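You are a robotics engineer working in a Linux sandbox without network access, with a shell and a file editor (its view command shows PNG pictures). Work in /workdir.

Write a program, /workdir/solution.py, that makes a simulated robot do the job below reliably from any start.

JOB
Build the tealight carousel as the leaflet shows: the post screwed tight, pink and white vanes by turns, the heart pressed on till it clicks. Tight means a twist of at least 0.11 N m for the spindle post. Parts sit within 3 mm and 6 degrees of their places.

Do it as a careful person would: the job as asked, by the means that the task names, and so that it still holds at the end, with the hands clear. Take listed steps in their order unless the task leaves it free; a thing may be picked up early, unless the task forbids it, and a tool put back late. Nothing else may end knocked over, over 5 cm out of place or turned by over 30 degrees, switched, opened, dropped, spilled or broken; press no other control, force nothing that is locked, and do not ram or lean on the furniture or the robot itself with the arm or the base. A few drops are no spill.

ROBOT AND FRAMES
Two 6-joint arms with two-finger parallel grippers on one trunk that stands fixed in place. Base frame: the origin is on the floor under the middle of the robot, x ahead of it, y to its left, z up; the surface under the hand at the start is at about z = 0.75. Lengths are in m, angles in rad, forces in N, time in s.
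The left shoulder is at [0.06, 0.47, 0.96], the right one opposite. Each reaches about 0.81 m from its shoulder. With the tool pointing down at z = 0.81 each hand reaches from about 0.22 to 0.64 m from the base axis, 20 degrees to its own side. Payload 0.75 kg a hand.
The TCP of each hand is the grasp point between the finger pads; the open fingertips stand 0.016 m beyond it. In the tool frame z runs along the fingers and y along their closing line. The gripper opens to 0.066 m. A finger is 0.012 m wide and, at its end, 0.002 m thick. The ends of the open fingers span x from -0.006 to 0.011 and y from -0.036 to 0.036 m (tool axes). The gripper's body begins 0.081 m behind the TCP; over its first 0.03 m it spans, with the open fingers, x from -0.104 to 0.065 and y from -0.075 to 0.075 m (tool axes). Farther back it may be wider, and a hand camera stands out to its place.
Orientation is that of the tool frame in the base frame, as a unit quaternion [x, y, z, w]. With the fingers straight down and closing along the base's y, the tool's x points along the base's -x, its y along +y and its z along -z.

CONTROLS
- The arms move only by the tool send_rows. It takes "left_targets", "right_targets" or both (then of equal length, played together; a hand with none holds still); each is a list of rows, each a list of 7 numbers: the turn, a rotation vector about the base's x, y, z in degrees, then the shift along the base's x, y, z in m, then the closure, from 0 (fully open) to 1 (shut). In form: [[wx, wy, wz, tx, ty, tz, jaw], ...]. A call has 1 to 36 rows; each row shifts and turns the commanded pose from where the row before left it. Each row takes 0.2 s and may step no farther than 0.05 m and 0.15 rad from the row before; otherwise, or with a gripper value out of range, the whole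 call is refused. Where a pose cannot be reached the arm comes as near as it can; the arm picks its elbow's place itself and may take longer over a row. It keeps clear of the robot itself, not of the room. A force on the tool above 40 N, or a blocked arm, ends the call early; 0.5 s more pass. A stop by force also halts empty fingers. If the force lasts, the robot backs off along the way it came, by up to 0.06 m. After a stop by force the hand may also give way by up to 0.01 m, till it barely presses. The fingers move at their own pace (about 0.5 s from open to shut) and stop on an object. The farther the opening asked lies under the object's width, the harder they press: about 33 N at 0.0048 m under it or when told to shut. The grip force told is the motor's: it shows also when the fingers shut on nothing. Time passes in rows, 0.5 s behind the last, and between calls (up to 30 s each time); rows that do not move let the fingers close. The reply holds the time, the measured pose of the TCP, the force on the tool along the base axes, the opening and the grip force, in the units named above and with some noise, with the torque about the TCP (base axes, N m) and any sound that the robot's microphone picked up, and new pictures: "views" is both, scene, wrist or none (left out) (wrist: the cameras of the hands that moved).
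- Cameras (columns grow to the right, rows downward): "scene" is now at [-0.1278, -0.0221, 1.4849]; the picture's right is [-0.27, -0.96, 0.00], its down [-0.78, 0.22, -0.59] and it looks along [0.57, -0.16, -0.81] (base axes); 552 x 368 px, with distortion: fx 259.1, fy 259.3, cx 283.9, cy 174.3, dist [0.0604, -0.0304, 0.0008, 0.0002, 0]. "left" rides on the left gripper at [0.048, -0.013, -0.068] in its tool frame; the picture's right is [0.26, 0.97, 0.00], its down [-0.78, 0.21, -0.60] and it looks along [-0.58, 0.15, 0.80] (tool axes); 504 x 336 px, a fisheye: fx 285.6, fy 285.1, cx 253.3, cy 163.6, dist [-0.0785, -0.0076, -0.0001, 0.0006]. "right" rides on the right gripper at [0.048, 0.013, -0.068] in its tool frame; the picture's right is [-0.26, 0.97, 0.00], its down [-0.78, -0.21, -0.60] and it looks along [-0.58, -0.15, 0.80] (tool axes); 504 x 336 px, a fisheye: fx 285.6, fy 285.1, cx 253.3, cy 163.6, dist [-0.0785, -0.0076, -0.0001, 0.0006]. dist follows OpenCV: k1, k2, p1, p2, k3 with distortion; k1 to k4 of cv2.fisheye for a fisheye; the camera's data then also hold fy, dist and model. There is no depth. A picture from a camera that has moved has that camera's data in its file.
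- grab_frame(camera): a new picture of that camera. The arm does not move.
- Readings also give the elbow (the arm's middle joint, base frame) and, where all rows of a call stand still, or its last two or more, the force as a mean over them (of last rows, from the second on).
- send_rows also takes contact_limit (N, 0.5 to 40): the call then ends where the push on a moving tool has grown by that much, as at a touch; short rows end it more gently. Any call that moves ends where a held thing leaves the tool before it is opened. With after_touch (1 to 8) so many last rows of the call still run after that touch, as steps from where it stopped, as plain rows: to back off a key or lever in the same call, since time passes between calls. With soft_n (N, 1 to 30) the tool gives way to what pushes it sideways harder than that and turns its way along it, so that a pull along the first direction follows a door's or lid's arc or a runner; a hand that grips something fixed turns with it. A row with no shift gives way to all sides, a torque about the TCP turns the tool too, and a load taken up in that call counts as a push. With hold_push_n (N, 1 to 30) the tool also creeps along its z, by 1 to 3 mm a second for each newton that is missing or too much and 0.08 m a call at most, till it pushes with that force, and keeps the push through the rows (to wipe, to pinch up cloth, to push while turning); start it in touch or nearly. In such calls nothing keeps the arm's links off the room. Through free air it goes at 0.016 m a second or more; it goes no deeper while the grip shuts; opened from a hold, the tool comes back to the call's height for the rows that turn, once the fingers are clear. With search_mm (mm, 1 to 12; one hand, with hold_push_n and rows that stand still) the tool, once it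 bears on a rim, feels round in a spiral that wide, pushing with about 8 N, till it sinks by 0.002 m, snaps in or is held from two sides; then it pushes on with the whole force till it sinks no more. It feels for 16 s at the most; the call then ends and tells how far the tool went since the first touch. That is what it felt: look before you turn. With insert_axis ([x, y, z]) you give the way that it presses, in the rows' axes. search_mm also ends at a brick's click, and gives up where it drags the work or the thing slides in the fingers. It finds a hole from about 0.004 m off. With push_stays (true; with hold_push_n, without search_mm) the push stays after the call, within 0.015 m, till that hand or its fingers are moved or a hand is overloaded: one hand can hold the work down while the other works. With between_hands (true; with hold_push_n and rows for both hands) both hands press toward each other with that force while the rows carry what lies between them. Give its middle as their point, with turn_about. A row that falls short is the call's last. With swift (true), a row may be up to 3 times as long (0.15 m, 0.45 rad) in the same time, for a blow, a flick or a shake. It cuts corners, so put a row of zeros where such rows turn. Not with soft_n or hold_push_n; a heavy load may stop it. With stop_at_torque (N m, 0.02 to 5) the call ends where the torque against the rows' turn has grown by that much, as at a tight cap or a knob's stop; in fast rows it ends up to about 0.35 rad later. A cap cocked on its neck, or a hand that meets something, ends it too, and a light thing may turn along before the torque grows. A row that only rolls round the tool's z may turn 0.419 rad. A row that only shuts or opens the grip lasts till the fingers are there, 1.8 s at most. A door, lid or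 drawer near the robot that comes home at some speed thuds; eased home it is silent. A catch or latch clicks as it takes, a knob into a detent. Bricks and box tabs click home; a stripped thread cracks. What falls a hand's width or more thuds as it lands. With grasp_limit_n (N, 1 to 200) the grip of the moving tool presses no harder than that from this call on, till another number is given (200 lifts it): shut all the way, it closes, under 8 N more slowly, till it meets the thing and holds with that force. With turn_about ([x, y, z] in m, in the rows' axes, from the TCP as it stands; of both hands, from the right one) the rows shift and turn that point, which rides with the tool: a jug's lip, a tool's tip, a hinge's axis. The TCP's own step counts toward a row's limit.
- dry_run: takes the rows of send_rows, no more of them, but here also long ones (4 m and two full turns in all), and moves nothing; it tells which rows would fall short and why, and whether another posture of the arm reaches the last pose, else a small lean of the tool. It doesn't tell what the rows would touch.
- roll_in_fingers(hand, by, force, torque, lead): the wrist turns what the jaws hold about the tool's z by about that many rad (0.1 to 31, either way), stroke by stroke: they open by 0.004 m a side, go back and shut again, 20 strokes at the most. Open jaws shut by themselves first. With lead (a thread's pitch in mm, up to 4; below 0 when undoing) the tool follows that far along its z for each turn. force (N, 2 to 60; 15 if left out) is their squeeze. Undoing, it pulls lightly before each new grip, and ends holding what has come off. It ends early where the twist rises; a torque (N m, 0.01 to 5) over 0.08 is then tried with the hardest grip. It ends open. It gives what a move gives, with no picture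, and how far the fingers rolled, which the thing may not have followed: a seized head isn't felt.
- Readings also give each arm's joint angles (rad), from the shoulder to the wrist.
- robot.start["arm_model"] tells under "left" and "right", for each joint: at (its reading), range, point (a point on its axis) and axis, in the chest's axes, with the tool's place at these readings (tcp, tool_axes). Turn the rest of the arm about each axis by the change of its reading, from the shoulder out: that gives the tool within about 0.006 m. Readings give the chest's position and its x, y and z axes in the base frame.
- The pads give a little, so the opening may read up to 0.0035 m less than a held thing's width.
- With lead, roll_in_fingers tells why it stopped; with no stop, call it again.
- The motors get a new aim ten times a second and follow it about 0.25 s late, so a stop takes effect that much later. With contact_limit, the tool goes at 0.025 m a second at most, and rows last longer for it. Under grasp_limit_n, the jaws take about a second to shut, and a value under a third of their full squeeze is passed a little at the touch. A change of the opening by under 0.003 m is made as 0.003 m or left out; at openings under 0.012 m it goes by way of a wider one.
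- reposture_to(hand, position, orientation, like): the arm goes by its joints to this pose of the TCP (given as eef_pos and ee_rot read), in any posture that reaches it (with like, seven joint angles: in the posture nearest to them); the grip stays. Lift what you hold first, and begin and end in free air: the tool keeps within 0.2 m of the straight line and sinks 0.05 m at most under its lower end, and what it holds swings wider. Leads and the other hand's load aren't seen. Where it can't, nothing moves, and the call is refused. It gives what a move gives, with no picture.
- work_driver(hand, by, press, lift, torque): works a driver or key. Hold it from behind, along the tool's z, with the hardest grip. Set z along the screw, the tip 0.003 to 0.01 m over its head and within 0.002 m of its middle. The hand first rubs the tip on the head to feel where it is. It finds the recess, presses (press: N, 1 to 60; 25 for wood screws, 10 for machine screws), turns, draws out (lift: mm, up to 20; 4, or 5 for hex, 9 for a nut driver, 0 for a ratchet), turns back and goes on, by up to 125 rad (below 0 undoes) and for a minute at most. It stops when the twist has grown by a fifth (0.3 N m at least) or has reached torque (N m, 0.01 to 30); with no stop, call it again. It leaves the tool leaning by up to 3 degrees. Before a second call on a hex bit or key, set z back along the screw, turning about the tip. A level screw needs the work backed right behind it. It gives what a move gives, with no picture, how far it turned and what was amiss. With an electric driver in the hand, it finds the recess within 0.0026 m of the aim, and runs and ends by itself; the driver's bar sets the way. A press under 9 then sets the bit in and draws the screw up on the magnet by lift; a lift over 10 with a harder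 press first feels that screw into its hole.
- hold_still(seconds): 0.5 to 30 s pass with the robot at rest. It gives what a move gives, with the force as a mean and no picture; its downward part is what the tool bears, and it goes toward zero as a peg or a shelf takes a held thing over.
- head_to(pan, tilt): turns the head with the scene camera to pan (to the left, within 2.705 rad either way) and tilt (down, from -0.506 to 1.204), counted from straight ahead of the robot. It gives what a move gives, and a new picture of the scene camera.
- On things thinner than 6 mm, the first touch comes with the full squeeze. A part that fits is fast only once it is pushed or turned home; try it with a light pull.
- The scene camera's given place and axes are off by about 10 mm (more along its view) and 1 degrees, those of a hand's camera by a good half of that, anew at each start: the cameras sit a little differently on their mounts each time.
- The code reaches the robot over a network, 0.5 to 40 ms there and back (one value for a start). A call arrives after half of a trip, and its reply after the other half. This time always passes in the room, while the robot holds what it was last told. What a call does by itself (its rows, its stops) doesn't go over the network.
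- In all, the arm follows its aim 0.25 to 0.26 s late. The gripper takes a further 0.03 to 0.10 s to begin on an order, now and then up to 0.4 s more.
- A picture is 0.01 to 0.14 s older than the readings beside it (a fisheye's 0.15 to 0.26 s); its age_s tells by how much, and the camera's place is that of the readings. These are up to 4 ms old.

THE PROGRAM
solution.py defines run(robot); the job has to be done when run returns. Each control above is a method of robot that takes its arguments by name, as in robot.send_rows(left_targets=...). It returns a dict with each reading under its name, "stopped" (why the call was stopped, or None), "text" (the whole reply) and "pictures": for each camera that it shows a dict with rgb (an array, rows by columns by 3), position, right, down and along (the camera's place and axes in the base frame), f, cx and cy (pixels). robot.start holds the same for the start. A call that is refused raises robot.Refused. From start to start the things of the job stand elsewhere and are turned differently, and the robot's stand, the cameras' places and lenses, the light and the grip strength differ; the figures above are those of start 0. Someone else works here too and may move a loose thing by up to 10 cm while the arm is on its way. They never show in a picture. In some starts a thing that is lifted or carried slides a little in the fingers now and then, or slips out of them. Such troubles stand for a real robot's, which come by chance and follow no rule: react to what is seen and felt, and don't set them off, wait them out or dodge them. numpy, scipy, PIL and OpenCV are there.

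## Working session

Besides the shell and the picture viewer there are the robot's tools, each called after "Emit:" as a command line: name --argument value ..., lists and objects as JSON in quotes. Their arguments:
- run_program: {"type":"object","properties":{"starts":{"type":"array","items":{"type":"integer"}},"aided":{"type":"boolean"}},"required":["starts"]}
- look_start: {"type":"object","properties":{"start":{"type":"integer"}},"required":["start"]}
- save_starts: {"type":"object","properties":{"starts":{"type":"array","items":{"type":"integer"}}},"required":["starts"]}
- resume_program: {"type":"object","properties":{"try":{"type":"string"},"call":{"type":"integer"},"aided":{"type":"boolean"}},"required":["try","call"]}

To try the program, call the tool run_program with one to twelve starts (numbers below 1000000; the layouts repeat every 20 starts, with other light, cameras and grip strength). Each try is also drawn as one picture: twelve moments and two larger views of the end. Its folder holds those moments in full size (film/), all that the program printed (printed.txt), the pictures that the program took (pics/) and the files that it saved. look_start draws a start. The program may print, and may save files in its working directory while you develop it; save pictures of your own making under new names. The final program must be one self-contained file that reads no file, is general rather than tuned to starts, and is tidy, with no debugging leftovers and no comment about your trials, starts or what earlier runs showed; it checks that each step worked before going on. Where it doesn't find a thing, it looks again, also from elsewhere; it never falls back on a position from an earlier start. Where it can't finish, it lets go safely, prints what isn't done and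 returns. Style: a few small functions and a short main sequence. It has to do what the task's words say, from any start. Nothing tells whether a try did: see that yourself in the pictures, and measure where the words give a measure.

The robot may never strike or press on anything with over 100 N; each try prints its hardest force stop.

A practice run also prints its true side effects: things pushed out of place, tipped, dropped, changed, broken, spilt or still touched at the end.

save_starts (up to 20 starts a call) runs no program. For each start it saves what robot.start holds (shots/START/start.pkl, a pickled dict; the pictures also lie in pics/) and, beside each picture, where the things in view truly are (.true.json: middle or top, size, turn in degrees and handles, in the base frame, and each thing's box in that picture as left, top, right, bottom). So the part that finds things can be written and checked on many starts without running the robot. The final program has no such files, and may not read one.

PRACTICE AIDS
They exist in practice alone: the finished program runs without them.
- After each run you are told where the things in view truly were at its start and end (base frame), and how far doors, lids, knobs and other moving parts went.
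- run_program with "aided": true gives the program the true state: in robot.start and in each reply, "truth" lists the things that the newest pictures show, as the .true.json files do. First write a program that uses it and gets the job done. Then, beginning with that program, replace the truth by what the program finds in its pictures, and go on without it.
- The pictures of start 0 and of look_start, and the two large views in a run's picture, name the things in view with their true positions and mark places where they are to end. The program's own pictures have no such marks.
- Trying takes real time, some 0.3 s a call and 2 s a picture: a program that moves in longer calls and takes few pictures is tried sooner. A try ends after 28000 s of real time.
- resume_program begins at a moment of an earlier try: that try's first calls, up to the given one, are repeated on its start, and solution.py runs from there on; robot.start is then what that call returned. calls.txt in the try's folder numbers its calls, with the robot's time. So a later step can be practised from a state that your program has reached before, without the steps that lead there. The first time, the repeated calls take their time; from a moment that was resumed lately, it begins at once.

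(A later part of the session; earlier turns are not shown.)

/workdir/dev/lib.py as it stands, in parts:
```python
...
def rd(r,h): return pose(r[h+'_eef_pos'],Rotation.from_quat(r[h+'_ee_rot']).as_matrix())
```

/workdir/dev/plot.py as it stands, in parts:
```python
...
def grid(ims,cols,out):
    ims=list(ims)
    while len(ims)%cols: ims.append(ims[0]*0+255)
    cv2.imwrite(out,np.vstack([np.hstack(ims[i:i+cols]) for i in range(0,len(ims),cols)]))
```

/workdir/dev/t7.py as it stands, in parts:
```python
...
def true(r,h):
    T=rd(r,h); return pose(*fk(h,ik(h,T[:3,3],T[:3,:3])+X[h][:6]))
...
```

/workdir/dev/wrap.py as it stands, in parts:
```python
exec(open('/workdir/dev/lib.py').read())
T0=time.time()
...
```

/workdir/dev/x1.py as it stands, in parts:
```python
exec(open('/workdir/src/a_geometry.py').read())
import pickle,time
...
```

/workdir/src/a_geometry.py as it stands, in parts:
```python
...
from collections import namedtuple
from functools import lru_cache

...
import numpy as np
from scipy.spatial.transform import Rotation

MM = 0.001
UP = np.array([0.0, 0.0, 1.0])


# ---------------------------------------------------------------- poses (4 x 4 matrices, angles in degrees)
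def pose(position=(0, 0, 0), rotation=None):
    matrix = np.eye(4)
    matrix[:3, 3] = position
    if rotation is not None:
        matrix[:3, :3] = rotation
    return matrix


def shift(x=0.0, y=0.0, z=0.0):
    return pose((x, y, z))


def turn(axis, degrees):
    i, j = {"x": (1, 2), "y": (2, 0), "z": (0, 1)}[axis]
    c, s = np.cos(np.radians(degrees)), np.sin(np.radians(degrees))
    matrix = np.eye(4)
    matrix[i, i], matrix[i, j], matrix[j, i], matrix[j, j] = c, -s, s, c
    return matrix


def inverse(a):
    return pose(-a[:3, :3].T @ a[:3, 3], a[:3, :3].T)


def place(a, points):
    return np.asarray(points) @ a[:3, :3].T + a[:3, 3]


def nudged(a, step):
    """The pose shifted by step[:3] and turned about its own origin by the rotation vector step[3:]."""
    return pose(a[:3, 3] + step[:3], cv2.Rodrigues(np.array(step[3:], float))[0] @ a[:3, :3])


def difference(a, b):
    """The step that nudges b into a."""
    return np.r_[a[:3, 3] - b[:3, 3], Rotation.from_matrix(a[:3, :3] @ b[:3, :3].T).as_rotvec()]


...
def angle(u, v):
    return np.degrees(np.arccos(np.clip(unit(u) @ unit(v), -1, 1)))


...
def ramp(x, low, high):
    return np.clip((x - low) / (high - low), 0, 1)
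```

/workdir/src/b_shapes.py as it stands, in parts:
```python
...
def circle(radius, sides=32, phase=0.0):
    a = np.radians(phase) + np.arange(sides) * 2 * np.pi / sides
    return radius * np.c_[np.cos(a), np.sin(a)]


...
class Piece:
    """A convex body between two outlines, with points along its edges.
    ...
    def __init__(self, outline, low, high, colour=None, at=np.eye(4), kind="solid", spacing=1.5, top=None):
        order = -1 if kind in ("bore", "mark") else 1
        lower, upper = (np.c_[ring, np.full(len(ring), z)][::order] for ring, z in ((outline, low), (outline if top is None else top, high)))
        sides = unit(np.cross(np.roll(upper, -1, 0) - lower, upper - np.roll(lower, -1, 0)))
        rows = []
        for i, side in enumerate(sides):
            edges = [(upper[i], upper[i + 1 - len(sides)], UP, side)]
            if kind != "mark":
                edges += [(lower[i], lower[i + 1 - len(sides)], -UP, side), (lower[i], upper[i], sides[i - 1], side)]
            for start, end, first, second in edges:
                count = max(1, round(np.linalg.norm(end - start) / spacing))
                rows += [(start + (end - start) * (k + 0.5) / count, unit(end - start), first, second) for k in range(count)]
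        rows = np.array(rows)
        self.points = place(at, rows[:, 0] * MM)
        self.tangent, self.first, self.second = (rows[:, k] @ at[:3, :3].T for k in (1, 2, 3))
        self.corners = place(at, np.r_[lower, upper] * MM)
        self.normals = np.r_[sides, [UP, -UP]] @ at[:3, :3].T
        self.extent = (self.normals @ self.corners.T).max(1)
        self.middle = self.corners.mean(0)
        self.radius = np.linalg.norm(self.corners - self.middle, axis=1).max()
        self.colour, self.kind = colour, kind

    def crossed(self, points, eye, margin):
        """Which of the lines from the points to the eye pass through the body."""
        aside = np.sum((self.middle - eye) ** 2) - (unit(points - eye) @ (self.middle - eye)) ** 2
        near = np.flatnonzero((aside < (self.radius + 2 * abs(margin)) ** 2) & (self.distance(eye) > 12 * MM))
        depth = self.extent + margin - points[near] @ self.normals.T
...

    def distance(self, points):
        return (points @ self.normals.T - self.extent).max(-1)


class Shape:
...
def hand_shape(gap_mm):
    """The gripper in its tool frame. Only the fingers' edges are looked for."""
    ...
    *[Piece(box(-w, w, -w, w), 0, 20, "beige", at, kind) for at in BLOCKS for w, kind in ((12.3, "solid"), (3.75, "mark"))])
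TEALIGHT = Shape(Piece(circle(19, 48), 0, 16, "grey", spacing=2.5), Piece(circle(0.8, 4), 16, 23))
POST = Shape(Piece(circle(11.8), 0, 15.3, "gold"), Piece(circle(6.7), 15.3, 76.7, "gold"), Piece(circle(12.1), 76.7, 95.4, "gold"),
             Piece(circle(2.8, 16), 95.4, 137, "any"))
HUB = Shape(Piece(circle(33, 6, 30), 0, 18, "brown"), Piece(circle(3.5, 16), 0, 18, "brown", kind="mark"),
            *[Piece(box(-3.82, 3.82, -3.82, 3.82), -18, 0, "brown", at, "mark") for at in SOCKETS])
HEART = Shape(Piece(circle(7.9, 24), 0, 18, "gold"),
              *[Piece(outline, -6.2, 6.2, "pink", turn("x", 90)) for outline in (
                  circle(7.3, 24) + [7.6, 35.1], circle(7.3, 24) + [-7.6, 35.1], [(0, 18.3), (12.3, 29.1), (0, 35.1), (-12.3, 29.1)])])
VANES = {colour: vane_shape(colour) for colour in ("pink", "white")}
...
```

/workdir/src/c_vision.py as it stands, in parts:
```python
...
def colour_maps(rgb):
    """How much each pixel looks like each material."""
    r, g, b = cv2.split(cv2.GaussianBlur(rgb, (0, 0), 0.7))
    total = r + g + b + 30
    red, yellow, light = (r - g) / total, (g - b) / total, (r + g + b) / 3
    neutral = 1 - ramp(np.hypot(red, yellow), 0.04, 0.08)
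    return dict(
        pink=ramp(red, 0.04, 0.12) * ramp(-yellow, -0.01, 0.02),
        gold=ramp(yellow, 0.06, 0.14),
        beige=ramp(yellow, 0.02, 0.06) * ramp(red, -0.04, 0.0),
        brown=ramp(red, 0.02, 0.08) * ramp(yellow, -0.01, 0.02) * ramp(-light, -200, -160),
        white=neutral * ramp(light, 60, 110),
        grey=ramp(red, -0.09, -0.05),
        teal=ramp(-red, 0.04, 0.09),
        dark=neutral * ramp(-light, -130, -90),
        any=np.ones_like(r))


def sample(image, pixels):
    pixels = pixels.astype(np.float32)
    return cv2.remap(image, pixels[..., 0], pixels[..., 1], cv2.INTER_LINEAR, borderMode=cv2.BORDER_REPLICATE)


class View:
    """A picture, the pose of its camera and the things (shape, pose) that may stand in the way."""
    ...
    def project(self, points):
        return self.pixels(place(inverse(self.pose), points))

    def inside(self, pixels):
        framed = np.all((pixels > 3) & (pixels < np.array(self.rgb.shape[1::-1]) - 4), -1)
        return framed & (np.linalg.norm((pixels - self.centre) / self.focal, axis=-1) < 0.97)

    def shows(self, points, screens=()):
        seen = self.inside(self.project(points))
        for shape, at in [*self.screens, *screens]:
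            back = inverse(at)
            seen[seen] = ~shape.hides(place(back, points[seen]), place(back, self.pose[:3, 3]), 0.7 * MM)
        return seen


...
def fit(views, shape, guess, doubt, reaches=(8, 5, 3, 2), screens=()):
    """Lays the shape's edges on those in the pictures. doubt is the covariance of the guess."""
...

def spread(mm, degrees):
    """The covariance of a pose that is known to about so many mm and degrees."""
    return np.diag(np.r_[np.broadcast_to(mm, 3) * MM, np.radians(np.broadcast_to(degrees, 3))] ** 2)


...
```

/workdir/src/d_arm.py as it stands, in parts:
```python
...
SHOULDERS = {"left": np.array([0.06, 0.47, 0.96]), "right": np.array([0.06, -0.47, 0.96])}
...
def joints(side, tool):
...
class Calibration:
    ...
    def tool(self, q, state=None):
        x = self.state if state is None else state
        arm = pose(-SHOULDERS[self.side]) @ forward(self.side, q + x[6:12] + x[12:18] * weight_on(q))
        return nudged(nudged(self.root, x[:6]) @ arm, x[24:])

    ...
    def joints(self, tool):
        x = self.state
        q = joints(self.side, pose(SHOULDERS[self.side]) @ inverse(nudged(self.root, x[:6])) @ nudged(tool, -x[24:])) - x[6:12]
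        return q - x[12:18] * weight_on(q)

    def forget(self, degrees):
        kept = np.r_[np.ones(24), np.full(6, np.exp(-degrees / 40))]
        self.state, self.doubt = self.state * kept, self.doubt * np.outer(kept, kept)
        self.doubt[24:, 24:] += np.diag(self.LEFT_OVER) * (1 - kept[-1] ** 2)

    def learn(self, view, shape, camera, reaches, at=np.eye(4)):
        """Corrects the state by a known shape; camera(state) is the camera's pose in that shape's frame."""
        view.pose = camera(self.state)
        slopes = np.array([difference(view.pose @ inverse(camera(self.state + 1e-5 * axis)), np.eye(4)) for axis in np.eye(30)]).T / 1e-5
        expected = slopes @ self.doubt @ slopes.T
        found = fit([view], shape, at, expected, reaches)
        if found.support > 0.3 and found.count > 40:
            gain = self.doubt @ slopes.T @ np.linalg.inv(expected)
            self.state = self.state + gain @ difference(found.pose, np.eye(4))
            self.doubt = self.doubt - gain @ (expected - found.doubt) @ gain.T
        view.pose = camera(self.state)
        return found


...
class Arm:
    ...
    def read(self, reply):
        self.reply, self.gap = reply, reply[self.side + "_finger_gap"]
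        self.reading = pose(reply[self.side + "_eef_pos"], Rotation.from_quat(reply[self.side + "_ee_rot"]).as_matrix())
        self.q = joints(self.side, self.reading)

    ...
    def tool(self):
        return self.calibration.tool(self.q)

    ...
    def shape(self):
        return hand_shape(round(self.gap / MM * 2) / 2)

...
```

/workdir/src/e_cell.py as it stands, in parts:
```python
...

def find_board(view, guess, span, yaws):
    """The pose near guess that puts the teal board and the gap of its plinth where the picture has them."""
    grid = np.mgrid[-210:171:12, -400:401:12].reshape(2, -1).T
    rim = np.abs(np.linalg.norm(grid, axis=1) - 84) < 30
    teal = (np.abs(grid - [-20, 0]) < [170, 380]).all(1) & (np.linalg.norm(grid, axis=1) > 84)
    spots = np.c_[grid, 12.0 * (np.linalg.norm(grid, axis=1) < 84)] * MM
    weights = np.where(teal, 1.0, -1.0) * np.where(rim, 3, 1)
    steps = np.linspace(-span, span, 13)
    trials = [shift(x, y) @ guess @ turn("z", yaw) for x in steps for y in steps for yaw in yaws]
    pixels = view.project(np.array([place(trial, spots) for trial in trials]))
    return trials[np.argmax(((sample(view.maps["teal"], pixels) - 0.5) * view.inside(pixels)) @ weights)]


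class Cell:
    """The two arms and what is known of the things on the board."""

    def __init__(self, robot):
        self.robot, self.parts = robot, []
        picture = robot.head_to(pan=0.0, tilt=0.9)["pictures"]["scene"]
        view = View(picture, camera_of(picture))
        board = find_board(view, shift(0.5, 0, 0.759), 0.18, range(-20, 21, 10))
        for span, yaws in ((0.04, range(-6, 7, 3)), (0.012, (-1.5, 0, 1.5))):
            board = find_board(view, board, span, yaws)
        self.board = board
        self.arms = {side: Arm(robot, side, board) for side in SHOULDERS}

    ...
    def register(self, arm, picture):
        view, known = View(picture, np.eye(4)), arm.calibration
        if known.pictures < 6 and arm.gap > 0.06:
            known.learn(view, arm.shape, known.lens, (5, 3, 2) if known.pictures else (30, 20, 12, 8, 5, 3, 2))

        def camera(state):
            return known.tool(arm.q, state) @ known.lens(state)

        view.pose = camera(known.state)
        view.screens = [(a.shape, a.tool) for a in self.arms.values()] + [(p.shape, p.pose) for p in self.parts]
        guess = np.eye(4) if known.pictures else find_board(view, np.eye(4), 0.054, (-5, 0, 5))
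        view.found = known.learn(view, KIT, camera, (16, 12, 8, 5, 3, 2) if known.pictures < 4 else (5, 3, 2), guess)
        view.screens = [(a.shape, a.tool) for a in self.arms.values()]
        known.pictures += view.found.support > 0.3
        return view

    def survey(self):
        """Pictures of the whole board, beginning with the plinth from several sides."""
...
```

```bash
cd /workdir && rm -f v/*.png && cat dev/plot.py && python3 - <<'E'
exec(open('dev/lib.py').read())
OUT=pickle.load(open('runs/013_start23/survey.pkl','rb'))[0]
grid([np.ascontiguousarray(o['picture']['rgb'][::-1,::-1,::-1]) for o in OUT[9:18]],3,'v/a.png')
E
```

```text
import numpy as np,cv2
COL=[(0,0,220),(0,160,0),(220,0,0),(0,160,200),(200,0,200),(160,160,0)]
def panel(series,title='',w=900,h=220,xs=None,dots=False):
    im=np.full((h,w,3),255,np.uint8)
    a=np.concatenate([np.ravel(s) for s in series]); lo,hi=np.nanmin(a),np.nanmax(a); hi+=1e-9
    if xs is None: xs=[np.arange(len(s)) for s in series]
    xa=np.concatenate(xs); x0,x1=xa.min(),xa.max()+1e-9
    Y=lambda v:int(h-15-(v-lo)/(hi-lo)*(h-35))
    for v in np.linspace(lo,hi,5):
        cv2.line(im,(50,Y(v)),(w,Y(v)),(220,220,220)); cv2.putText(im,f'{v:.3g}',(0,Y(v)+4),0,0.4,(0,0,0))
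    X=lambda x:int(55+(x-x0)/(x1-x0)*(w-65))
    for v in np.linspace(x0,x1,7): cv2.putText(im,f'{v:.3g}',(X(v)-12,h-2),0,0.35,(0,0,0))
    for k,s in enumerate(series):
        pts=[(X(x),Y(v)) for x,v in zip(xs[k],s) if np.isfinite(v)]
        if not dots: cv2.polylines(im,[np.array(pts)],False,COL[k%6],1,cv2.LINE_AA)
        for p in pts: cv2.circle(im,p,2 if dots else 1,COL[k%6],-1)
    cv2.putText(im,title,(60,14),0,0.5,(0,0,0))
    return im
def grid(ims,cols,out):
    ims=list(ims)
    while len(ims)%cols: ims.append(ims[0]*0+255)
    cv2.imwrite(out,np.vstack([np.hstack(ims[i:i+cols]) for i in range(0,len(ims),cols)]))
```

View /workdir/v/a.png

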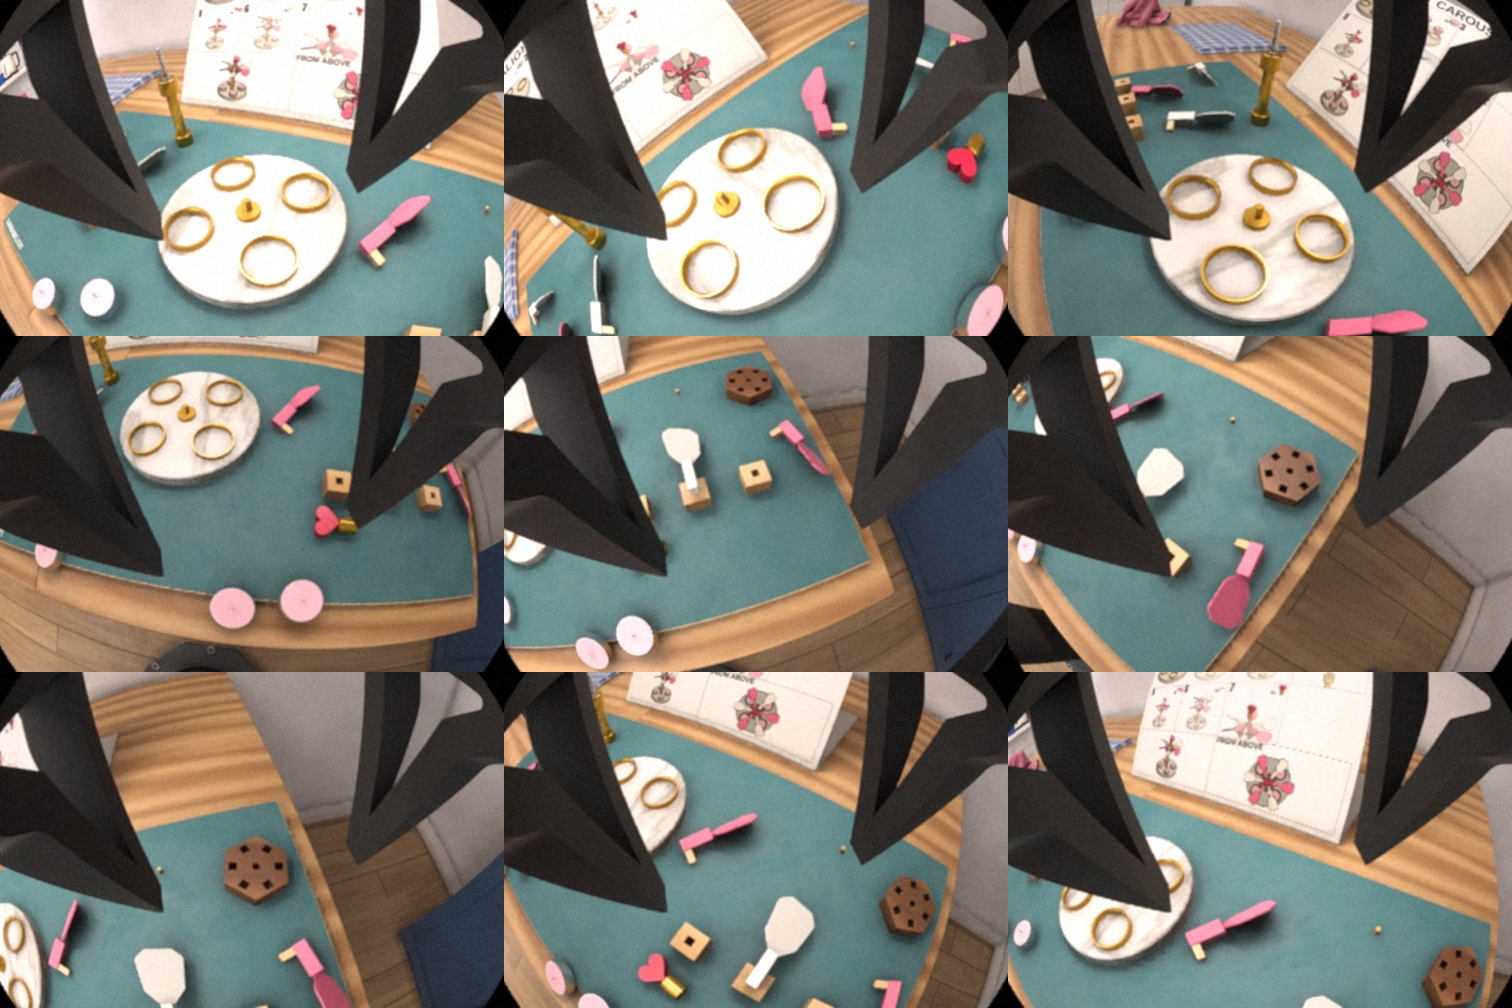

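```bash
cd /workdir && python3 - <<'E'
s=open('src/a_geometry.py').read()
s=s.replace("from scipy.spatial.transform import Rotation","from scipy.spatial import ConvexHull\nfrom scipy.spatial.transform import Rotation")
s=s.replace("UP = np.array([0.0, 0.0, 1.0])\n","UP = np.array([0.0, 0.0, 1.0])\nRANDOM = np.random.default_rng(1)\n")
s=s.replace('''def difference(a, b):''','''def search(score, guess, doubt, rounds=7, count=200):
    """The pose with the highest score, found by drawing poses ever closer round the best ones so far."""
    mean = np.zeros(6)
    for _ in range(rounds):
        steps, poses = RANDOM.multivariate_normal(mean, doubt, count), np.tile(guess, (count, 1, 1))
        poses[:, :3, :3] = Rotation.from_rotvec(steps[:, 3:]).as_matrix() @ guess[:3, :3]
        poses[:, :3, 3] += steps[:, :3]
        best = steps[np.argsort(-score(poses))[:count // 8]]
        mean, doubt = best.mean(0), 0.8 * np.cov(best.T) + 0.2 * doubt
    return nudged(guess, mean)


def difference(a, b):''')
s=s.replace('''def place(a, points):
    return np.asarray(points) @ a[:3, :3].T + a[:3, 3]
''','''def place(a, points):
    """Points moved by a pose, or by each of many poses."""
    return np.asarray(points) @ a[..., :3, :3].swapaxes(-1, -2) + (a[:3, 3] if a.ndim == 2 else a[:, None, :3, 3])
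''')
open('src/a_geometry.py','w').write(s)

s=open('src/e_cell.py').read()
i=s.index('def find_board'); j=s.index('class Cell')
s=s[:i]+'''def find_board(view, guess, doubt):
    """The pose near guess that puts the teal board and the gap of its plinth where the picture has them."""
    grid = np.mgrid[-232:193:14, -420:421:14].reshape(2, -1).T
    radius = np.linalg.norm(grid, axis=1)
    spots = np.c_[grid, 12.0 * (radius < 84)] * MM
    weights = np.where((np.abs(grid - [-20, 0]) < [170, 380]).all(1) & (radius > 84), 1.0, -1.0) * np.where(np.abs(radius - 84) < 30, 3, 1)
    return search(lambda poses: view.evidence("teal", place(poses, spots)) @ weights, guess, doubt, 8, 300)


'''+s[j:]
i=s.index('        board = find_board(view, shift(0.5'); j=s.index('        self.arms =')
s=s[:i]+'''        self.board = board = find_board(view, shift(0.5, 0, 0.759), spread((70, 100, 0.1), (0.01, 0.01, 8)))
'''+s[j:]
i=s.index('        guess = np.eye(4) if known.pictures'); j=s.index('        view.screens = [(a.shape, a.tool) for a in self.arms.values()]\n')
s=s[:i]+'''        if not known.pictures:
            doubt = known.doubt
            known.learn(view, KIT, camera, (12, 8, 5, 3, 2), find_board(view, np.eye(4), 3 * known.expected(camera)[1]))
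            known.doubt = doubt
        view.found = known.learn(view, KIT, camera, (16, 12, 8, 5, 3, 2) if known.pictures < 4 else (5, 3, 2))
'''+s[j:]
open('src/e_cell.py','w').write(s)

s=open('src/d_arm.py').read()
i=s.index('    def learn('); j=s.index('        found = fit([view]')
s=s[:i]+'''    def expected(self, camera):
        """How the state moves what a camera at camera(state) sees, and the covariance of that."""
        at = camera(self.state)
        slopes = np.array([difference(at @ inverse(camera(self.state + 1e-5 * axis)), np.eye(4)) for axis in np.eye(30)]).T / 1e-5
        return slopes, slopes @ self.doubt @ slopes.T

    def learn(self, view, shape, camera, reaches, at=np.eye(4)):
        """Corrects the state by a known shape; camera(state) is the camera's pose in that shape's frame."""
        view.pose = camera(self.state)
        slopes, expected = self.expected(camera)
'''+s[j:]
open('src/d_arm.py','w').write(s)

s=open('src/c_vision.py').read()
s=s.replace('''    def shows(self, points''','''    def evidence(self, colour, points):
        """From 1 where the picture has that colour at the points to -1 where it has another; 0 where it cannot tell."""
        pixels = self.project(points)
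        return (2 * sample(self.maps[colour], pixels) - 1) * (1 - sample(self.maps["dark"], pixels)) * self.inside(pixels)

    def shows(self, points''')
open('src/c_vision.py','w').write(s)
E
cat > dev/replay.py <<'E'
exec(open('/workdir/dev/lib.py').read())
class FakeRobot: pass
def survey_path(n): return f'/workdir/runs/{"013" if n<10 else "014"}_start{n+20}/survey.pkl'
def truth_of(n):
    T={}
    for f in sorted(glob.glob(f'/workdir/shots/{n}/pics/*.true.json')):
        for t in json.load(open(f))['things']: T[(t['name'],tuple(t['centre']))]=t
    c=np.r_[[t['centre'] for t in T.values() if t['name']=='carousel plinth'][0][:2],.759]
    return [dict(t,at=np.array(t['centre'])-c) for t in T.values() if not t['name'].startswith('carousel')],c
def replay(path,verbose=False):
    OUT,MOV,C=pickle.load(open(path,'rb'))[:3]
    cell=Cell.__new__(Cell); cell.parts=[]; rb=FakeRobot(); cell.robot=rb
    cell.board=pose(SHOULDERS['left'])@inverse(C['left'][1]); cell.arms={}
    for h in SHOULDERS:
        o=next(o for o in OUT if o['side']==h); rb.start=dict(o['reply'],pictures={h:o['picture']}); cell.arms[h]=Arm(rb,h,cell.board)
    V=[]
    for o in OUT:
        for a in cell.arms.values():
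            q=a.q; a.read(o['reply']); a.calibration.forget(np.linalg.norm(a.q-q))
        arm=cell.arms[o['side']]; v=cell.register(arm,o['picture']); x=arm.calibration.state; V.append(v); v.side=arm.side
        if verbose: print(arm.side[0],round(v.found.support,2),v.found.count,(difference(v.found.pose,np.eye(4))*1000).round(1),x[6:18].round(2),(x[24:]*1000).round(1))
    return cell,V,OUT,MOV
E
cat > dev/t20.py <<'E'
exec(open('/workdir/dev/replay.py').read())
for n in range(20):
    t=time.time(); cell,V,OUT,MOV=replay(survey_path(n))
    print(n,' '.join('%2d'%(v.found.support*100) for v in V),'|',' '.join('%.1f'%(np.linalg.norm(v.found.pose[:3,3])*1000) for k,v in enumerate(V) if k%9>2),'%.1fs'%(time.time()-t))
    pickle.dump([(o['picture'],v.pose,[(a.gap,a.calibration.tool(joints(a.side,rd(o['reply'],a.side)))) for a in cell.arms.values()]) for o,v in zip(OUT,V)],open(f'/workdir/d4/views{n}.pkl','wb'))
E
python3 dev/t20.py
```

```text
0 83 90 79 87 87 84 90 90 94 66 72 80 81 85 84 86 85 83 | 1.2 0.9 0.9 0.7 0.4 0.3 0.7 2.5 1.3 0.9 0.2 0.3 4.5s
1 77 87 70 78 88 77 75 87 90 76 72 84 82 82 86 81 83 79 | 1.2 0.9 1.0 0.7 0.4 0.6 0.2 2.0 1.9 0.7 0.5 0.7 4.2s
2 81 85 74 82 85 89 91 85 92 74 74 82 74 79 76 77 77 76 | 0.3 1.7 2.0 0.6 0.2 0.6 0.4 2.3 2.5 1.4 0.7 0.1 3.8s
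3 68 89 76 81 91 80 88 86 93 71 65 83 71 79 73 78 79 79 | 0.7 1.9 2.5 0.4 0.2 0.2 0.2 1.7 1.5 0.5 0.1 0.3 3.7s
4 63 89 76 83 80 84 90 84 96 72 74 84 78 78 80 82 85 84 | 0.5 1.4 1.3 0.5 1.5 0.7 1.2 2.3 2.1 1.3 0.6 0.4 4.0s
5 83 88 74 82 88 84 84 85 95 83 78 84 83 83 87 85 86 84 | 1.0 1.2 1.2 0.9 0.5 0.2 0.6 0.9 2.1 0.9 0.4 0.4 3.0s
6 84 88 74 82 91 80 85 87 93 78 81 84 86 84 90 84 83 78 | 0.5 1.7 1.6 0.5 0.4 0.1 0.6 1.7 1.5 0.9 0.6 0.5 2.7s
7 77 85 75 82 80 80 78 86 93 77 76 80 82 83 83 85 80 84 | 0.1 2.0 0.9 0.3 0.3 0.1 0.8 1.7 1.3 1.0 0.1 0.2 4.2s
8 65 87 85 84 87 85 82 88 94 73 75 81 79 85 78 76 78 78 | 0.9 3.6 2.0 0.3 0.5 0.4 0.5 0.9 2.1 1.0 0.3 0.4 3.9s
9 62 86 74 81 92 83 93 86 92 73 72 83 70 70 75 80 76 75 | 1.6 2.0 1.4 0.3 0.2 0.6 1.3 1.5 2.4 0.8 0.4 0.3 2.6s
10 73 90 76 82 83 87 91 83 97 80 78 84 84 86 83 82 86 82 | 0.7 1.2 1.5 0.9 0.3 0.5 1.0 0.5 1.2 1.0 0.1 0.5 4.3s
11 65 86 72 82 88 83 82 84 93 75 73 83 81 83 86 83 86 78 | 2.6 1.7 1.7 0.6 0.6 0.2 0.4 1.3 1.5 1.0 0.3 0.2 3.5s
12 86 90 85 84 86 89 94 87 95 77 80 86 83 90 82 80 83 85 | 0.6 2.6 2.1 0.3 0.2 0.4 0.8 0.2 1.6 0.6 0.1 0.5 3.7s
13 78 90 79 85 92 83 83 89 95 75 78 84 80 86 78 78 81 78 | 0.2 2.4 1.2 0.4 0.5 0.5 1.0 0.6 1.4 1.2 0.5 0.4 4.1s
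14 66 89 71 77 80 82 75 82 87 47 76 83 80 84 82 79 86 76 | 1.2 1.0 1.0 0.9 0.3 0.2 1.3 1.1 1.3 0.8 0.1 0.5 4.3s
15 76 87 74 78 81 83 78 75 85 78 79 82 84 87 89 83 82 85 | 0.4 1.3 1.0 0.2 0.3 0.1 0.5 3.1 1.3 1.0 0.4 0.2 2.8s
16 77 82 70 73 78 68 75 74 81 75 71 83 79 79 70 82 76 78 | 1.3 3.5 1.2 0.8 0.1 0.3 0.5 1.0 2.0 1.5 0.4 0.3 2.8s
17 76 86 76 77 94 79 87 81 93 76 71 81 71 59 78 75 76 75 | 0.9 1.1 0.7 0.9 0.3 0.2 1.6 2.4 1.8 0.8 0.4 0.5 2.7s
18 68 84 75 83 85 74 88 85 94 69 81 85 82 73 83 79 81 80 | 0.4 1.5 2.0 0.2 0.1 0.3 0.8 1.2 1.2 0.9 0.4 0.8 2.9s
19 75 88 70 81 86 84 87 84 94 82 76 85 77 76 86 85 88 85 | 1.3 1.5 1.6 0.5 0.2 0.2 0.6 2.0 1.0 0.7 0.6 0.4 4.2s
```

```bash
cd /workdir && rm -f v/*.png && cat >> dev/replay.py <<'E'
def views_of(n):
    return [View(p,at,[(hand_shape(round(g/MM*2)/2),T) for g,T in hands]) for p,at,hands in pickle.load(open(f'/workdir/d4/views{n}.pkl','rb'))]
E
cat > dev/t21.py <<'E'
exec(open('/workdir/dev/replay.py').read())
D={}
for n in range(20):
    V=views_of(n); T,c=truth_of(n); S=[]
    for t in T:
        a=np.radians(t['yaw']); d=np.array([np.cos(a),np.sin(a),0])
        if 'vane' in t['name']: S.append((t['name'],t['at']+d*.018+[0,0,.002]))
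        elif 'tea' in t['name']: S.append((t['name'],t['at']+[.008,0,.004]))
        elif 'hub' in t['name']: S.append((t['name'],t['at']+[.010,0,.009]))
        elif 'heart' in t['name']: S.append((t['name'],t['at']+.008*np.array([d[1],-d[0],.4]))); S.append((t['name'],t['at']-.008*np.array([d[1],-d[0],-.4])))
        else: S.append((t['name'],t['at']))
    S+=[('teal',np.array([.12,y,0])) for y in (-.05,.2,-.2)]+[('wood',np.array([x,y,-.009])) for x in (-.225,.19) for y in (-.2,-.1,0,.1,.2,.3)]
    for v in V:
        P=np.array([p for _,p in S]); ok=v.shows(P); C=sample(cv2.GaussianBlur(v.rgb,(0,0),.7),v.project(P)[None])[0]
        for (k,_),o,cc in zip(S,ok,C):
            if o: D.setdefault(k,[]).append(cc)
col={'pink tealight':(255,0,0),'rotor hub':(0,60,120),'pink vane':(200,100,255),'white vane':(0,0,0),'heart finial':(0,0,255),'spindle post':(0,200,200),'teal':(150,150,0),'wood':(0,180,0)}
im=np.full((600,1500,3),255,np.uint8)
for x in np.arange(-.2,.5,.05):
    for o in (0,750): cv2.line(im,(int(o+250+x*1000),0),(int(o+250+x*1000),600),(200,200,200) if abs(x)>.001 else (0,0,0))
for y in np.arange(-.15,.35,.05): cv2.line(im,(0,int(420-y*1200)),(750,int(420-y*1200)),(200,200,200) if abs(y)>.001 else (0,0,0))
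for y in range(0,256,50): cv2.line(im,(750,580-2*y),(1500,580-2*y),(200,200,200))
for k,L in D.items():
    for r,g,b in L:
        t=r+g+b+30; cv2.circle(im,(int(250+(r-g)/t*1000),int(420-(g-b)/t*1200)),1,col[k],-1); cv2.circle(im,(int(1000+(r-g)/t*1000),int(580-(r+g+b)/1.5)),1,col[k],-1)
cv2.imwrite('v/a.png',im)
E
python3 dev/t21.py
```

```text
(no output)
```

View /workdir/v/a.png

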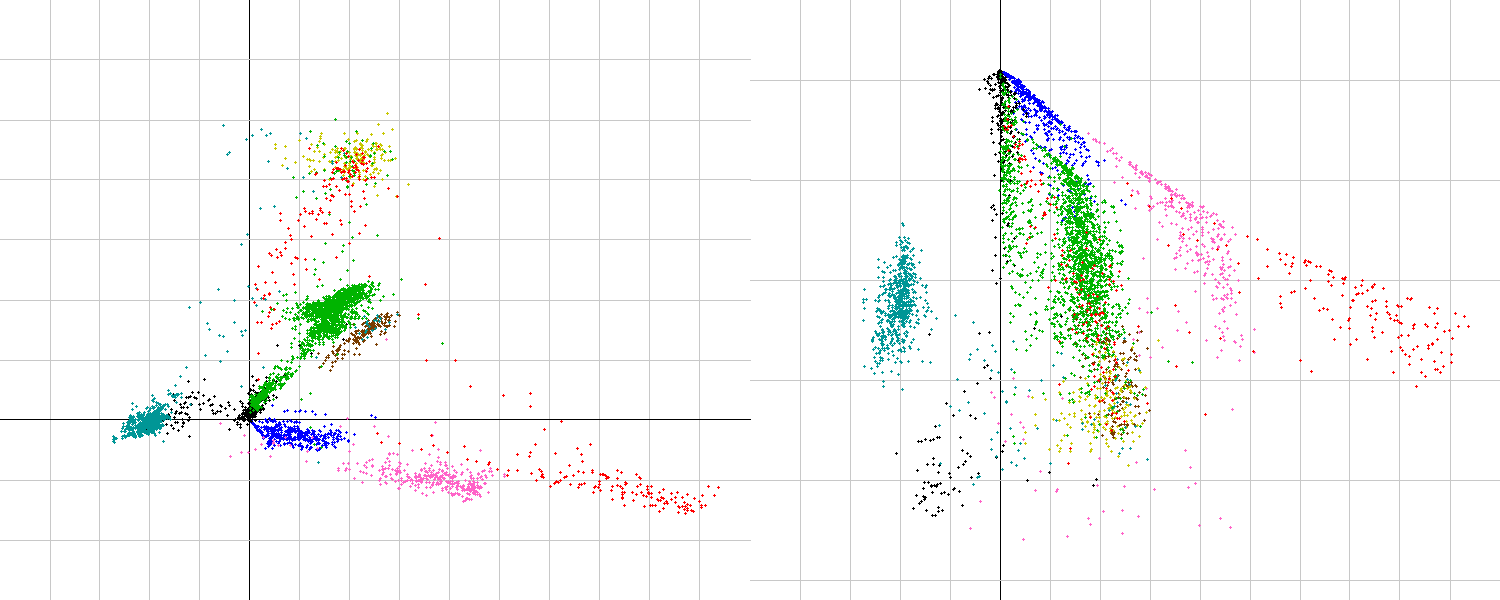

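```bash
cd /workdir && python3 - <<'E'
s=open('src/c_vision.py').read()
s=s.replace('''        gold=ramp(yellow, 0.06, 0.14),''','''        red=ramp(red, 0.17, 0.27) * ramp(-yellow, -0.03, 0.0),
        wax=ramp(light, 110, 150) * ramp(-yellow, -0.03, -0.005) * ramp(-red, -0.14, -0.1) * ramp(red, -0.05, -0.02),
        gold=ramp(yellow, 0.06, 0.14),''')
s=s.replace("brown=ramp(red, 0.02, 0.08) * ramp(yellow, -0.01, 0.02) * ramp(-light, -200, -160),","brown=ramp(0.85 * red - yellow, -0.003, 0.012) * ramp(yellow, 0.0, 0.03) * ramp(-light, -200, -160),")
s=s.replace('''def spread(mm''','''def coverage(views, shape, poses):
    """How many pixels of its own colours the shape covers in each of the poses, less those of other colours."""
    total = np.zeros(len(poses))
    for colour, spots, areas in shape.skin:
        points, facing = place(poses, spots), areas @ poses[:, :3, :3].swapaxes(1, 2)
        for view in views:
            sight = view.pose[:3, 3] - points
            size = np.maximum(np.einsum("ijk,ijk->ij", facing, sight), 0) / np.einsum("ijk,ijk->ij", sight, sight) ** 1.5
            total += (view.evidence(colour, points) * size).sum(1) * view.focal.prod()
    return total


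def spread(mm''')
open('src/c_vision.py','w').write(s)

s=open('src/b_shapes.py').read()
s=s.replace('''    def distance(self, points):''','''    def skin(self, area=25 * MM ** 2):
        """The colour, points spread evenly over the surface, and their normals scaled to the area that each stands for."""
        hull = ConvexHull(self.corners)
        a, b, c = self.corners[hull.simplices].swapaxes(0, 1)
        count = int(hull.area / area) + 1
        faces = np.searchsorted(np.cumsum(np.linalg.norm(np.cross(b - a, c - a), axis=1) / 2), (np.arange(count) + 0.5) * hull.area / count)
        u, v = (np.arange(count)[:, None] * step % 1 for step in (0.75488, 0.56984))
        u, v = np.where(u + v > 1, 1 - u, u), np.where(u + v > 1, 1 - v, v)
        return self.colour, a[faces] + u * (b - a)[faces] + v * (c - a)[faces], hull.equations[faces, :3] * hull.area / count

    def distance(self, points):''')
s=s.replace('''        self.radius = np.linalg.norm(self.corners - self.middle, axis=1).max()

    def outline''','''        self.radius = np.linalg.norm(self.corners - self.middle, axis=1).max()

    @cached_property
    def skin(self):
        return [piece.skin() for piece in self.solids if piece.colour not in (None, "any", "grey")]

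    def outline''')
s=s.replace('''TEALIGHT = Shape(Piece(circle(19, 48), 0, 16, "grey", spacing=2.5), Piece(circle(0.8, 4), 16, 23))''','''TEALIGHT = Shape(Piece(circle(19, 48), 0, 15.9, "grey", spacing=2.5), Piece(circle(18.6, 48), 15.9, 16, "wax", spacing=2.5), Piece(circle(0.8, 4), 16, 23))''')
s=s.replace('''Piece(outline, -6.2, 6.2, "pink", turn("x", 90))''','''Piece(outline, -6.2, 6.2, "red", turn("x", 90))''')
open('src/b_shapes.py','w').write(s)
s=open('src/a_geometry.py').read()
s=s.replace("from functools import lru_cache","from functools import cached_property, lru_cache")
open('src/a_geometry.py','w').write(s)
E
cat > src/e_parts.py <<'E'


# ---------------------------------------------------------------- finding the parts

Kind = namedtuple("Kind", "name shape colour count leans yaws")
KINDS = {kind.name: kind for kind in (
    Kind("tealight", TEALIGHT, "wax", 4, [np.eye(4)], [0]),
    Kind("post", POST, "gold", 1, [np.eye(4)], [0]),
    Kind("hub", HUB, "brown", 1, [np.eye(4)], range(0, 60, 15)),
    Kind("heart", HEART, "red", 1, [turn("x", 95)], range(0, 360, 20)),
    *[Kind(colour + " vane", VANES[colour], colour, 3, [turn("x", a) for a in range(-165, 180, 30)], range(0, 360, 15)) for colour in VANES])}


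def patch(kind):
    """The middle of the part's main colour."""
    return np.concatenate([spots for colour, spots, _ in kind.shape.skin if colour == kind.colour]).mean(0)


def seeds(views, kind, count):
    """The spots on and round the board that have the part's colour in most pictures."""
    grid = np.mgrid[-260:221:4, -480:481:4].transpose(1, 2, 0) * MM
    agreement = []
    for height in (60 * MM,) if kind.name == "post" else (3 * MM, 14 * MM, 26 * MM):
        evidence = np.array([view.evidence(kind.colour, np.dstack([grid, np.full(grid.shape[:2], height)])) for view in views])
        agreement.append(cv2.GaussianBlur(evidence.sum(0) / (np.abs(evidence).sum(0) + 1), (0, 0), 1.2))
    agreement, found = np.max(agreement, 0), []
    if kind.colour in ("white", "wax"):
        agreement[np.linalg.norm(grid, axis=2) < 92 * MM] = -1
    while len(found) < count and agreement.max() > -0.4:
        found.append(grid.reshape(-1, 2)[np.argmax(agreement)])
        agreement[np.linalg.norm(grid - found[-1], axis=2) < 32 * MM] = -1
    return found


def settle(views, kind, guess, screens=()):
    return fit(views, kind.shape, guess, spread(4, 10), (6, 4, 3, 2), screens)


def examine(views, kind, spot):
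    """The pose in which a part of this kind best explains what the pictures show round a spot, with its merit."""
    views = [view for view in views if view.shows(np.array([[*spot, 0.015]]))[0]]
    views = sorted(views, key=lambda view: np.linalg.norm(view.pose[:2, 3] - spot))[:5]
    poses, middle = [], patch(kind)
    for lean, yaw in itertools.product(kind.leans, kind.yaws):
        at = turn("z", yaw) @ lean
        poses.append(pose([*spot - place(at, middle)[:2], -place(at, kind.shape.corners)[:, 2].min()]) @ at)
    poses, scores, found = np.array(poses), coverage(views, kind.shape, np.array(poses)), []
    while len(found) < 3 and np.isfinite(scores.max()):
        guess = poses[np.argmax(scores)]
        scores[np.einsum("ijk,jk->i", poses[:, :3, :3], guess[:3, :3]) > 2] = -np.inf
        at = search(lambda trials: coverage(views, kind.shape, trials @ pose(-middle)), guess @ pose(middle), spread(6, 10), 6, 100)
        best = settle(views, kind, at @ pose(-middle))
        found.append((best.support * coverage(views, kind.shape, best.pose[None])[0] / max(len(views), 1), best))
    return max(found, key=lambda option: option[0])
E
git init -q . 2>/dev/null; mv src/e_cell.py src/f_cell.py
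cat > dev/t22.py <<'E'
exec(open('/workdir/dev/replay.py').read())
import sys
for n in map(int,sys.argv[1:]):
    V=views_of(n); T,c=truth_of(n); t0=time.time()
    for kind in KINDS.values():
        R=[]
        for s in seeds(V,kind,kind.count+3):
            m,f=examine(V,kind,s); mid=place(f.pose,kind.shape.middle)
            t=min([t for t in T if kind.name in t['name']],key=lambda t:np.linalg.norm(t['at']-mid))
            R.append((m,f.support,np.linalg.norm(t['at']-mid)*1000,angle(f.pose[:3,2],UP)-t['tilt']))
        print(n,kind.name[:7].ljust(7),' | '.join('%4d %.2f %3.0f %3.0f'%r for r in sorted(R,reverse=True)),'%.0fs'%(time.time()-t0))
E
python3 dev/t22.py 0 3 19
```

```text
0 tealigh  894 0.72   1   3 |  855 0.73   1   4 |  494 0.68   1   2 |  394 0.41 202  24 |  278 0.40 249  42 |   51 0.11 327  52 |   38 0.08 330  50 1s
0 post    1394 0.81   1   0 |  156 0.26  16  44 |  -44 0.15 378  15 |  -54 0.14  58  39 3s
0 hub     1697 0.86   1   0 | 1695 0.86   1   0 | 1695 0.86   1   0 | 1670 0.86   1   0 4s
0 heart    453 0.74   1  -3 |    0 0.00 639   4 |    0 0.00 608  15 |    0 0.00 575  -9 5s
0 pink va 1307 0.94   0  -1 | 1005 0.92   1  -0 |  987 0.86   1   0 |  422 0.65  10  15 |  331 0.34   7 123 |   26 0.22 107  25 8s
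0 white v  314 0.33 193  -2 |  281 0.22 160  85 |  274 0.27 184 -56 |  232 0.22 252   5 |  226 0.27 177   6 |  132 0.14 271  72 11s
3 tealigh  848 0.68   1   1 |  520 0.61   1  -2 |  475 0.64   1   2 |  431 0.59   1   1 |   43 0.20 482  41 |   30 0.19 539  19 |   17 0.07 357  30 1s
3 post    1022 0.82   1   0 |   18 0.16  19  44 |    0 0.00 356  12 |    0 0.00 350  37 2s
3 hub     2292 0.91   1   1 | 2261 0.91   1   1 | 2259 0.91   1   1 |  -82 0.17 314  18 3s
3 heart    546 0.74   0  -3 |  523 0.75   0  -2 |    0 0.00 457   6 |    0 0.00 413  -1 4s
3 pink va 1221 0.91   2  -1 |  928 0.87   2  -1 |  927 0.87   1  -1 |  716 0.73   1  -1 |  531 0.61  10  32 |    7 0.13 139  47 8s
3 white v  272 0.27 246  35 |  250 0.27 243 -17 |  191 0.17 217 -10 |  178 0.16 192  -6 |  166 0.22 221 -58 |  118 0.14 175  35 13s
19 tealigh   73 0.23 346  51 |   62 0.21 354  58 |   55 0.12 324  31 |   51 0.13 349  57 |   34 0.09 351  32 |   31 0.08 402  34 |   25 0.06 364  41 1s
19 post    1183 0.81   1   0 |    0 0.00 517  15 |    0 0.00 470  33 |   -4 0.16 433  22 2s
19 hub      929 0.72   1   1 |  886 0.72   1   1 |  329 0.25   5  23 |  204 0.24  21  18 3s
19 heart    277 0.71   1   0 |    0 0.00 129  -2 |    0 0.00  98  -0 |    0 0.00  98   5 4s
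19 pink va 1156 0.90   1   1 | 1074 0.91   1  -1 |  902 0.94   1  -0 |  681 0.75   9  30 |  199 0.31  39  -2 |  -11 0.13 134  40 9s
19 white v  277 0.26 266 149 |  193 0.20 192 -11 |  145 0.18 171  77 |  128 0.12 190 -43 |  113 0.11 181 -40 |   82 0.10 199  54 14s
```

```bash
cd /workdir && python3 - <<'E'
s=open('src/e_parts.py').read()
i=s.index('def seeds'); j=s.index('def settle')
s=s[:i]+'''def seeds(views, kind, count):
    """The small spots on and round the board that have the part's colour in most pictures."""
    grid = np.mgrid[-260:221:4, -480:481:4].transpose(1, 2, 0) * MM
    merit, found = np.zeros(grid.shape[:2]), []
    for height in (60 * MM,) if kind.name == "post" else (3 * MM, 14 * MM, 26 * MM):
        evidence = np.array([view.evidence(kind.colour, np.dstack([grid, np.full(grid.shape[:2], height)])) for view in views])
        agreement = cv2.GaussianBlur(evidence.sum(0) / (np.abs(evidence).sum(0) + 1), (0, 0), 1.0)
        merit = np.maximum(merit, np.minimum(cv2.morphologyEx(agreement, cv2.MORPH_TOPHAT, np.ones((14, 14))), agreement + 0.7))
    merit[(grid[..., 0] > 0.19) | (np.linalg.norm(grid, axis=2) < 92 * MM) & (kind.colour in ("white", "wax", "gold"))] = 0
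    while len(found) < count and merit.max() > 0.3:
        found.append(grid.reshape(-1, 2)[np.argmax(merit)])
        merit[np.linalg.norm(grid - found[-1], axis=2) < 32 * MM] = 0
    return found


'''+s[j:]
open('src/e_parts.py','w').write(s)
E
sed -i 's/kind.count+3/kind.count+(6 if kind.colour in ("wax","white") else 2)/' dev/t22.py; sed -i "s/' | '.join('%4d %.2f %3.0f %3.0f'%r for r in sorted(R,reverse=True))/'|'.join('%4d %.2f %3.0f %3.0f'%r for r in sorted(R,reverse=True)[:kind.count+2])/" dev/t22.py; (python3 dev/t22.py 0 1 2 3 4 5 6 7 8 9 > /tmp/a.txt & python3 dev/t22.py 10 11 12 13 14 15 16 17 18 19 > /tmp/b.txt; wait); cat /tmp/a.txt /tmp/b.txt | grep -E "tea|white"
```

```text
0 tealigh  855 0.74   1   3| 838 0.72   1   3| 805 0.75   0   0| 489 0.67   1   2| 364 0.38 194  36| 353 0.36 201  24 2s
0 white v 1547 0.95   2  -0|1300 0.72  12  30|1137 0.81  10  30| 907 0.58   7  38| 464 0.32   5  78 15s
1 tealigh  822 0.72   1   4| 655 0.71   1   1| 501 0.65   0   2| 403 0.57   0  -1| 260 0.50 145  43| 249 0.39 190  28 2s
1 white v 1685 0.91   1  -0|1484 0.91   0  -1|1036 0.72  11 177| 984 0.85   1  -1| 307 0.35  10   6 17s
2 tealigh  560 0.77   2   2| 554 0.62   1   4| 432 0.60   2   3| 338 0.61   2   6| 245 0.38 151  19|  35 0.12 436  36 2s
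2 white v 1311 0.82  11 177| 682 0.81   9  31| 665 0.79   9  31| 272 0.44 248  -8| 260 0.37  13  36 17s
3 tealigh  847 0.69   1   1| 520 0.60   1  -2| 467 0.63   1   2| 433 0.59   1   1| 148 0.35 187  34| 136 0.45 316  37 1s
3 white v 1667 0.94   1   0|1546 0.92   2  -1|1037 0.72  10  31| 753 0.90   3  -1| 231 0.24  39  53 11s
4 tealigh  779 0.69   1   1| 685 0.65   1   4| 523 0.61   1   5| 383 0.68   1   6| 264 0.35 201  18| 105 0.43 159  42 1s
4 white v 1436 0.86  11 177|1381 0.87   1   0| 925 0.89   1  -1| 659 0.79   9  31| 571 0.85   1  -1 13s
5 tealigh  877 0.74   1   0| 754 0.74   1   2| 501 0.68   1   0| 464 0.66   1   3| 235 0.37 257  42| 216 0.35 184  20 1s
5 white v 1348 0.85   1  -1|1247 0.95   2  -0| 937 0.80   9  30| 261 0.26 248  89| 216 0.23  34  62 14s
6 tealigh  950 0.75   1   1| 896 0.71   1   0| 712 0.69   1   1| 691 0.74   1   3| 160 0.43 219  40|  71 0.31 231  36 1s
6 white v 1454 0.84   1  -0|1321 0.79  10 177|1041 0.91   2  -1| 490 0.48  10  89| 252 0.37 268 140 12s
7 tealigh  916 0.77   1   2| 871 0.71   1   4| 663 0.75   1   2| 541 0.73   0   2| 180 0.34 134  20| 170 0.24 258   5 1s
7 white v 1555 0.91   1   0|1460 0.85  10 176|1033 0.87   1  -0| 896 0.71  10 129| 625 0.67   9  30 12s
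8 tealigh  841 0.72   1   1| 618 0.73   1   0| 547 0.59   1  -2| 450 0.55   0  -1| 404 0.45 243  18| 340 0.38 246  23 1s
8 white v 1732 0.97   2  -1|1496 0.92   2  -1|1495 0.92   2  -1|1086 0.77  11 101| 847 0.78  10  80 13s
9 tealigh  850 0.80   1   2| 741 0.75   2   3| 641 0.69   1   1| 558 0.67   1   1| 444 0.48 129  18| 337 0.36 122  41 2s
9 white v 1443 0.85   1   0|1300 0.88  10 176| 363 0.57   9  20| 267 0.27 241  58| 253 0.29  39  46 16s
10 tealigh 1086 0.77   1   2| 888 0.71   1   0| 748 0.70   1   1| 491 0.47 141  18| 461 0.69   1   0| 364 0.39 274  19 2s
10 white v 1528 0.89   1  -0|1464 0.87   2  -1| 772 0.75  10  31| 233 0.27  38  94| 160 0.21 246 -50 16s
11 tealigh  741 0.74   1   3| 547 0.74   1   3| 419 0.58   0  -2| 358 0.62   1   4| 132 0.35 172  43|  31 0.15 533  24 2s
11 white v 1154 0.90   0  -1|1078 0.93   1  -0| 329 0.49  12 -13| 272 0.35 294  13| 104 0.32 138 -41 11s
12 tealigh  686 0.68   1   1| 679 0.74   1   3| 535 0.78   1   1| 496 0.62   1  -1| 330 0.37 248  23| 309 0.44 171  40 1s
12 white v 1676 0.93   2  -1|1345 0.96   2  -0|1232 0.96   2  -0| 882 0.74   9  31| 274 0.25  21  71 12s
13 tealigh  828 0.68   1   1| 445 0.60   1  -2| 420 0.37 169  12| 412 0.56   1  -1| 388 0.64   0  -1| 261 0.35 163  15 2s
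13 white v 1381 0.93   1   0|1037 0.94   2  -1| 334 0.38   3 -51| 266 0.32 320 -31| 216 0.24  33 -10 17s
14 tealigh  799 0.70   1   1| 706 0.73   1   1| 473 0.45 181  27| 437 0.58   1  -3| 418 0.60   1  -2| 395 0.49 170  35 2s
14 white v 2120 0.92   2  -1|2108 0.93   2  -1|1040 0.70  10 102| 994 0.92   3  -1| 279 0.41  15 -57 14s
15 tealigh  952 0.75   1   1| 739 0.77   1   4| 642 0.63   1   2| 525 0.44 134  19| 402 0.58   2  -5| 111 0.39 281  45 2s
15 white v 1518 0.91   1   0|1510 0.87   1   0| 858 0.88   2  -1| 857 0.88   2  -1| 304 0.28 232  76 14s
16 tealigh  785 0.70   1   3| 650 0.64   1   1| 567 0.69   2   3| 405 0.62   1  -2| 397 0.42 158  18| 340 0.40 270  20 1s
16 white v 1833 0.94   2  -2|1481 0.84  10 176|1480 0.87   1   0|1144 0.82   2  -0| 488 0.33   9  73 12s
17 tealigh  799 0.72   1   1| 786 0.70   1   2| 572 0.58   1   3| 451 0.63   1  -1| 354 0.38 164 -24| 328 0.45 106   3 2s
17 white v 1381 0.95   1   0|1269 0.90   1  -1| 869 0.74  10 110| 748 0.53  10 127| 722 0.66  10 110 13s
18 tealigh  953 0.73   1   2| 794 0.72   1   2| 383 0.61   0  -1| 363 0.62   1  -2| 254 0.38 266 -12| 159 0.42 138  41 1s
18 white v 1824 0.89   1   0|1319 0.89   2  -1|1315 0.89   2  -1|1082 0.88   1  -1| 669 0.68   9  30 13s
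19 tealigh  809 0.75   1   3| 711 0.68   0   1| 470 0.64   0  -1| 377 0.60   1  -2| 268 0.41 204  -8| 260 0.40 222  14 2s
19 white v 1464 0.85   9 177|1423 0.86   1  -0| 342 0.34  11  57| 197 0.26 224  35| 182 0.33  36 -129 13s
```

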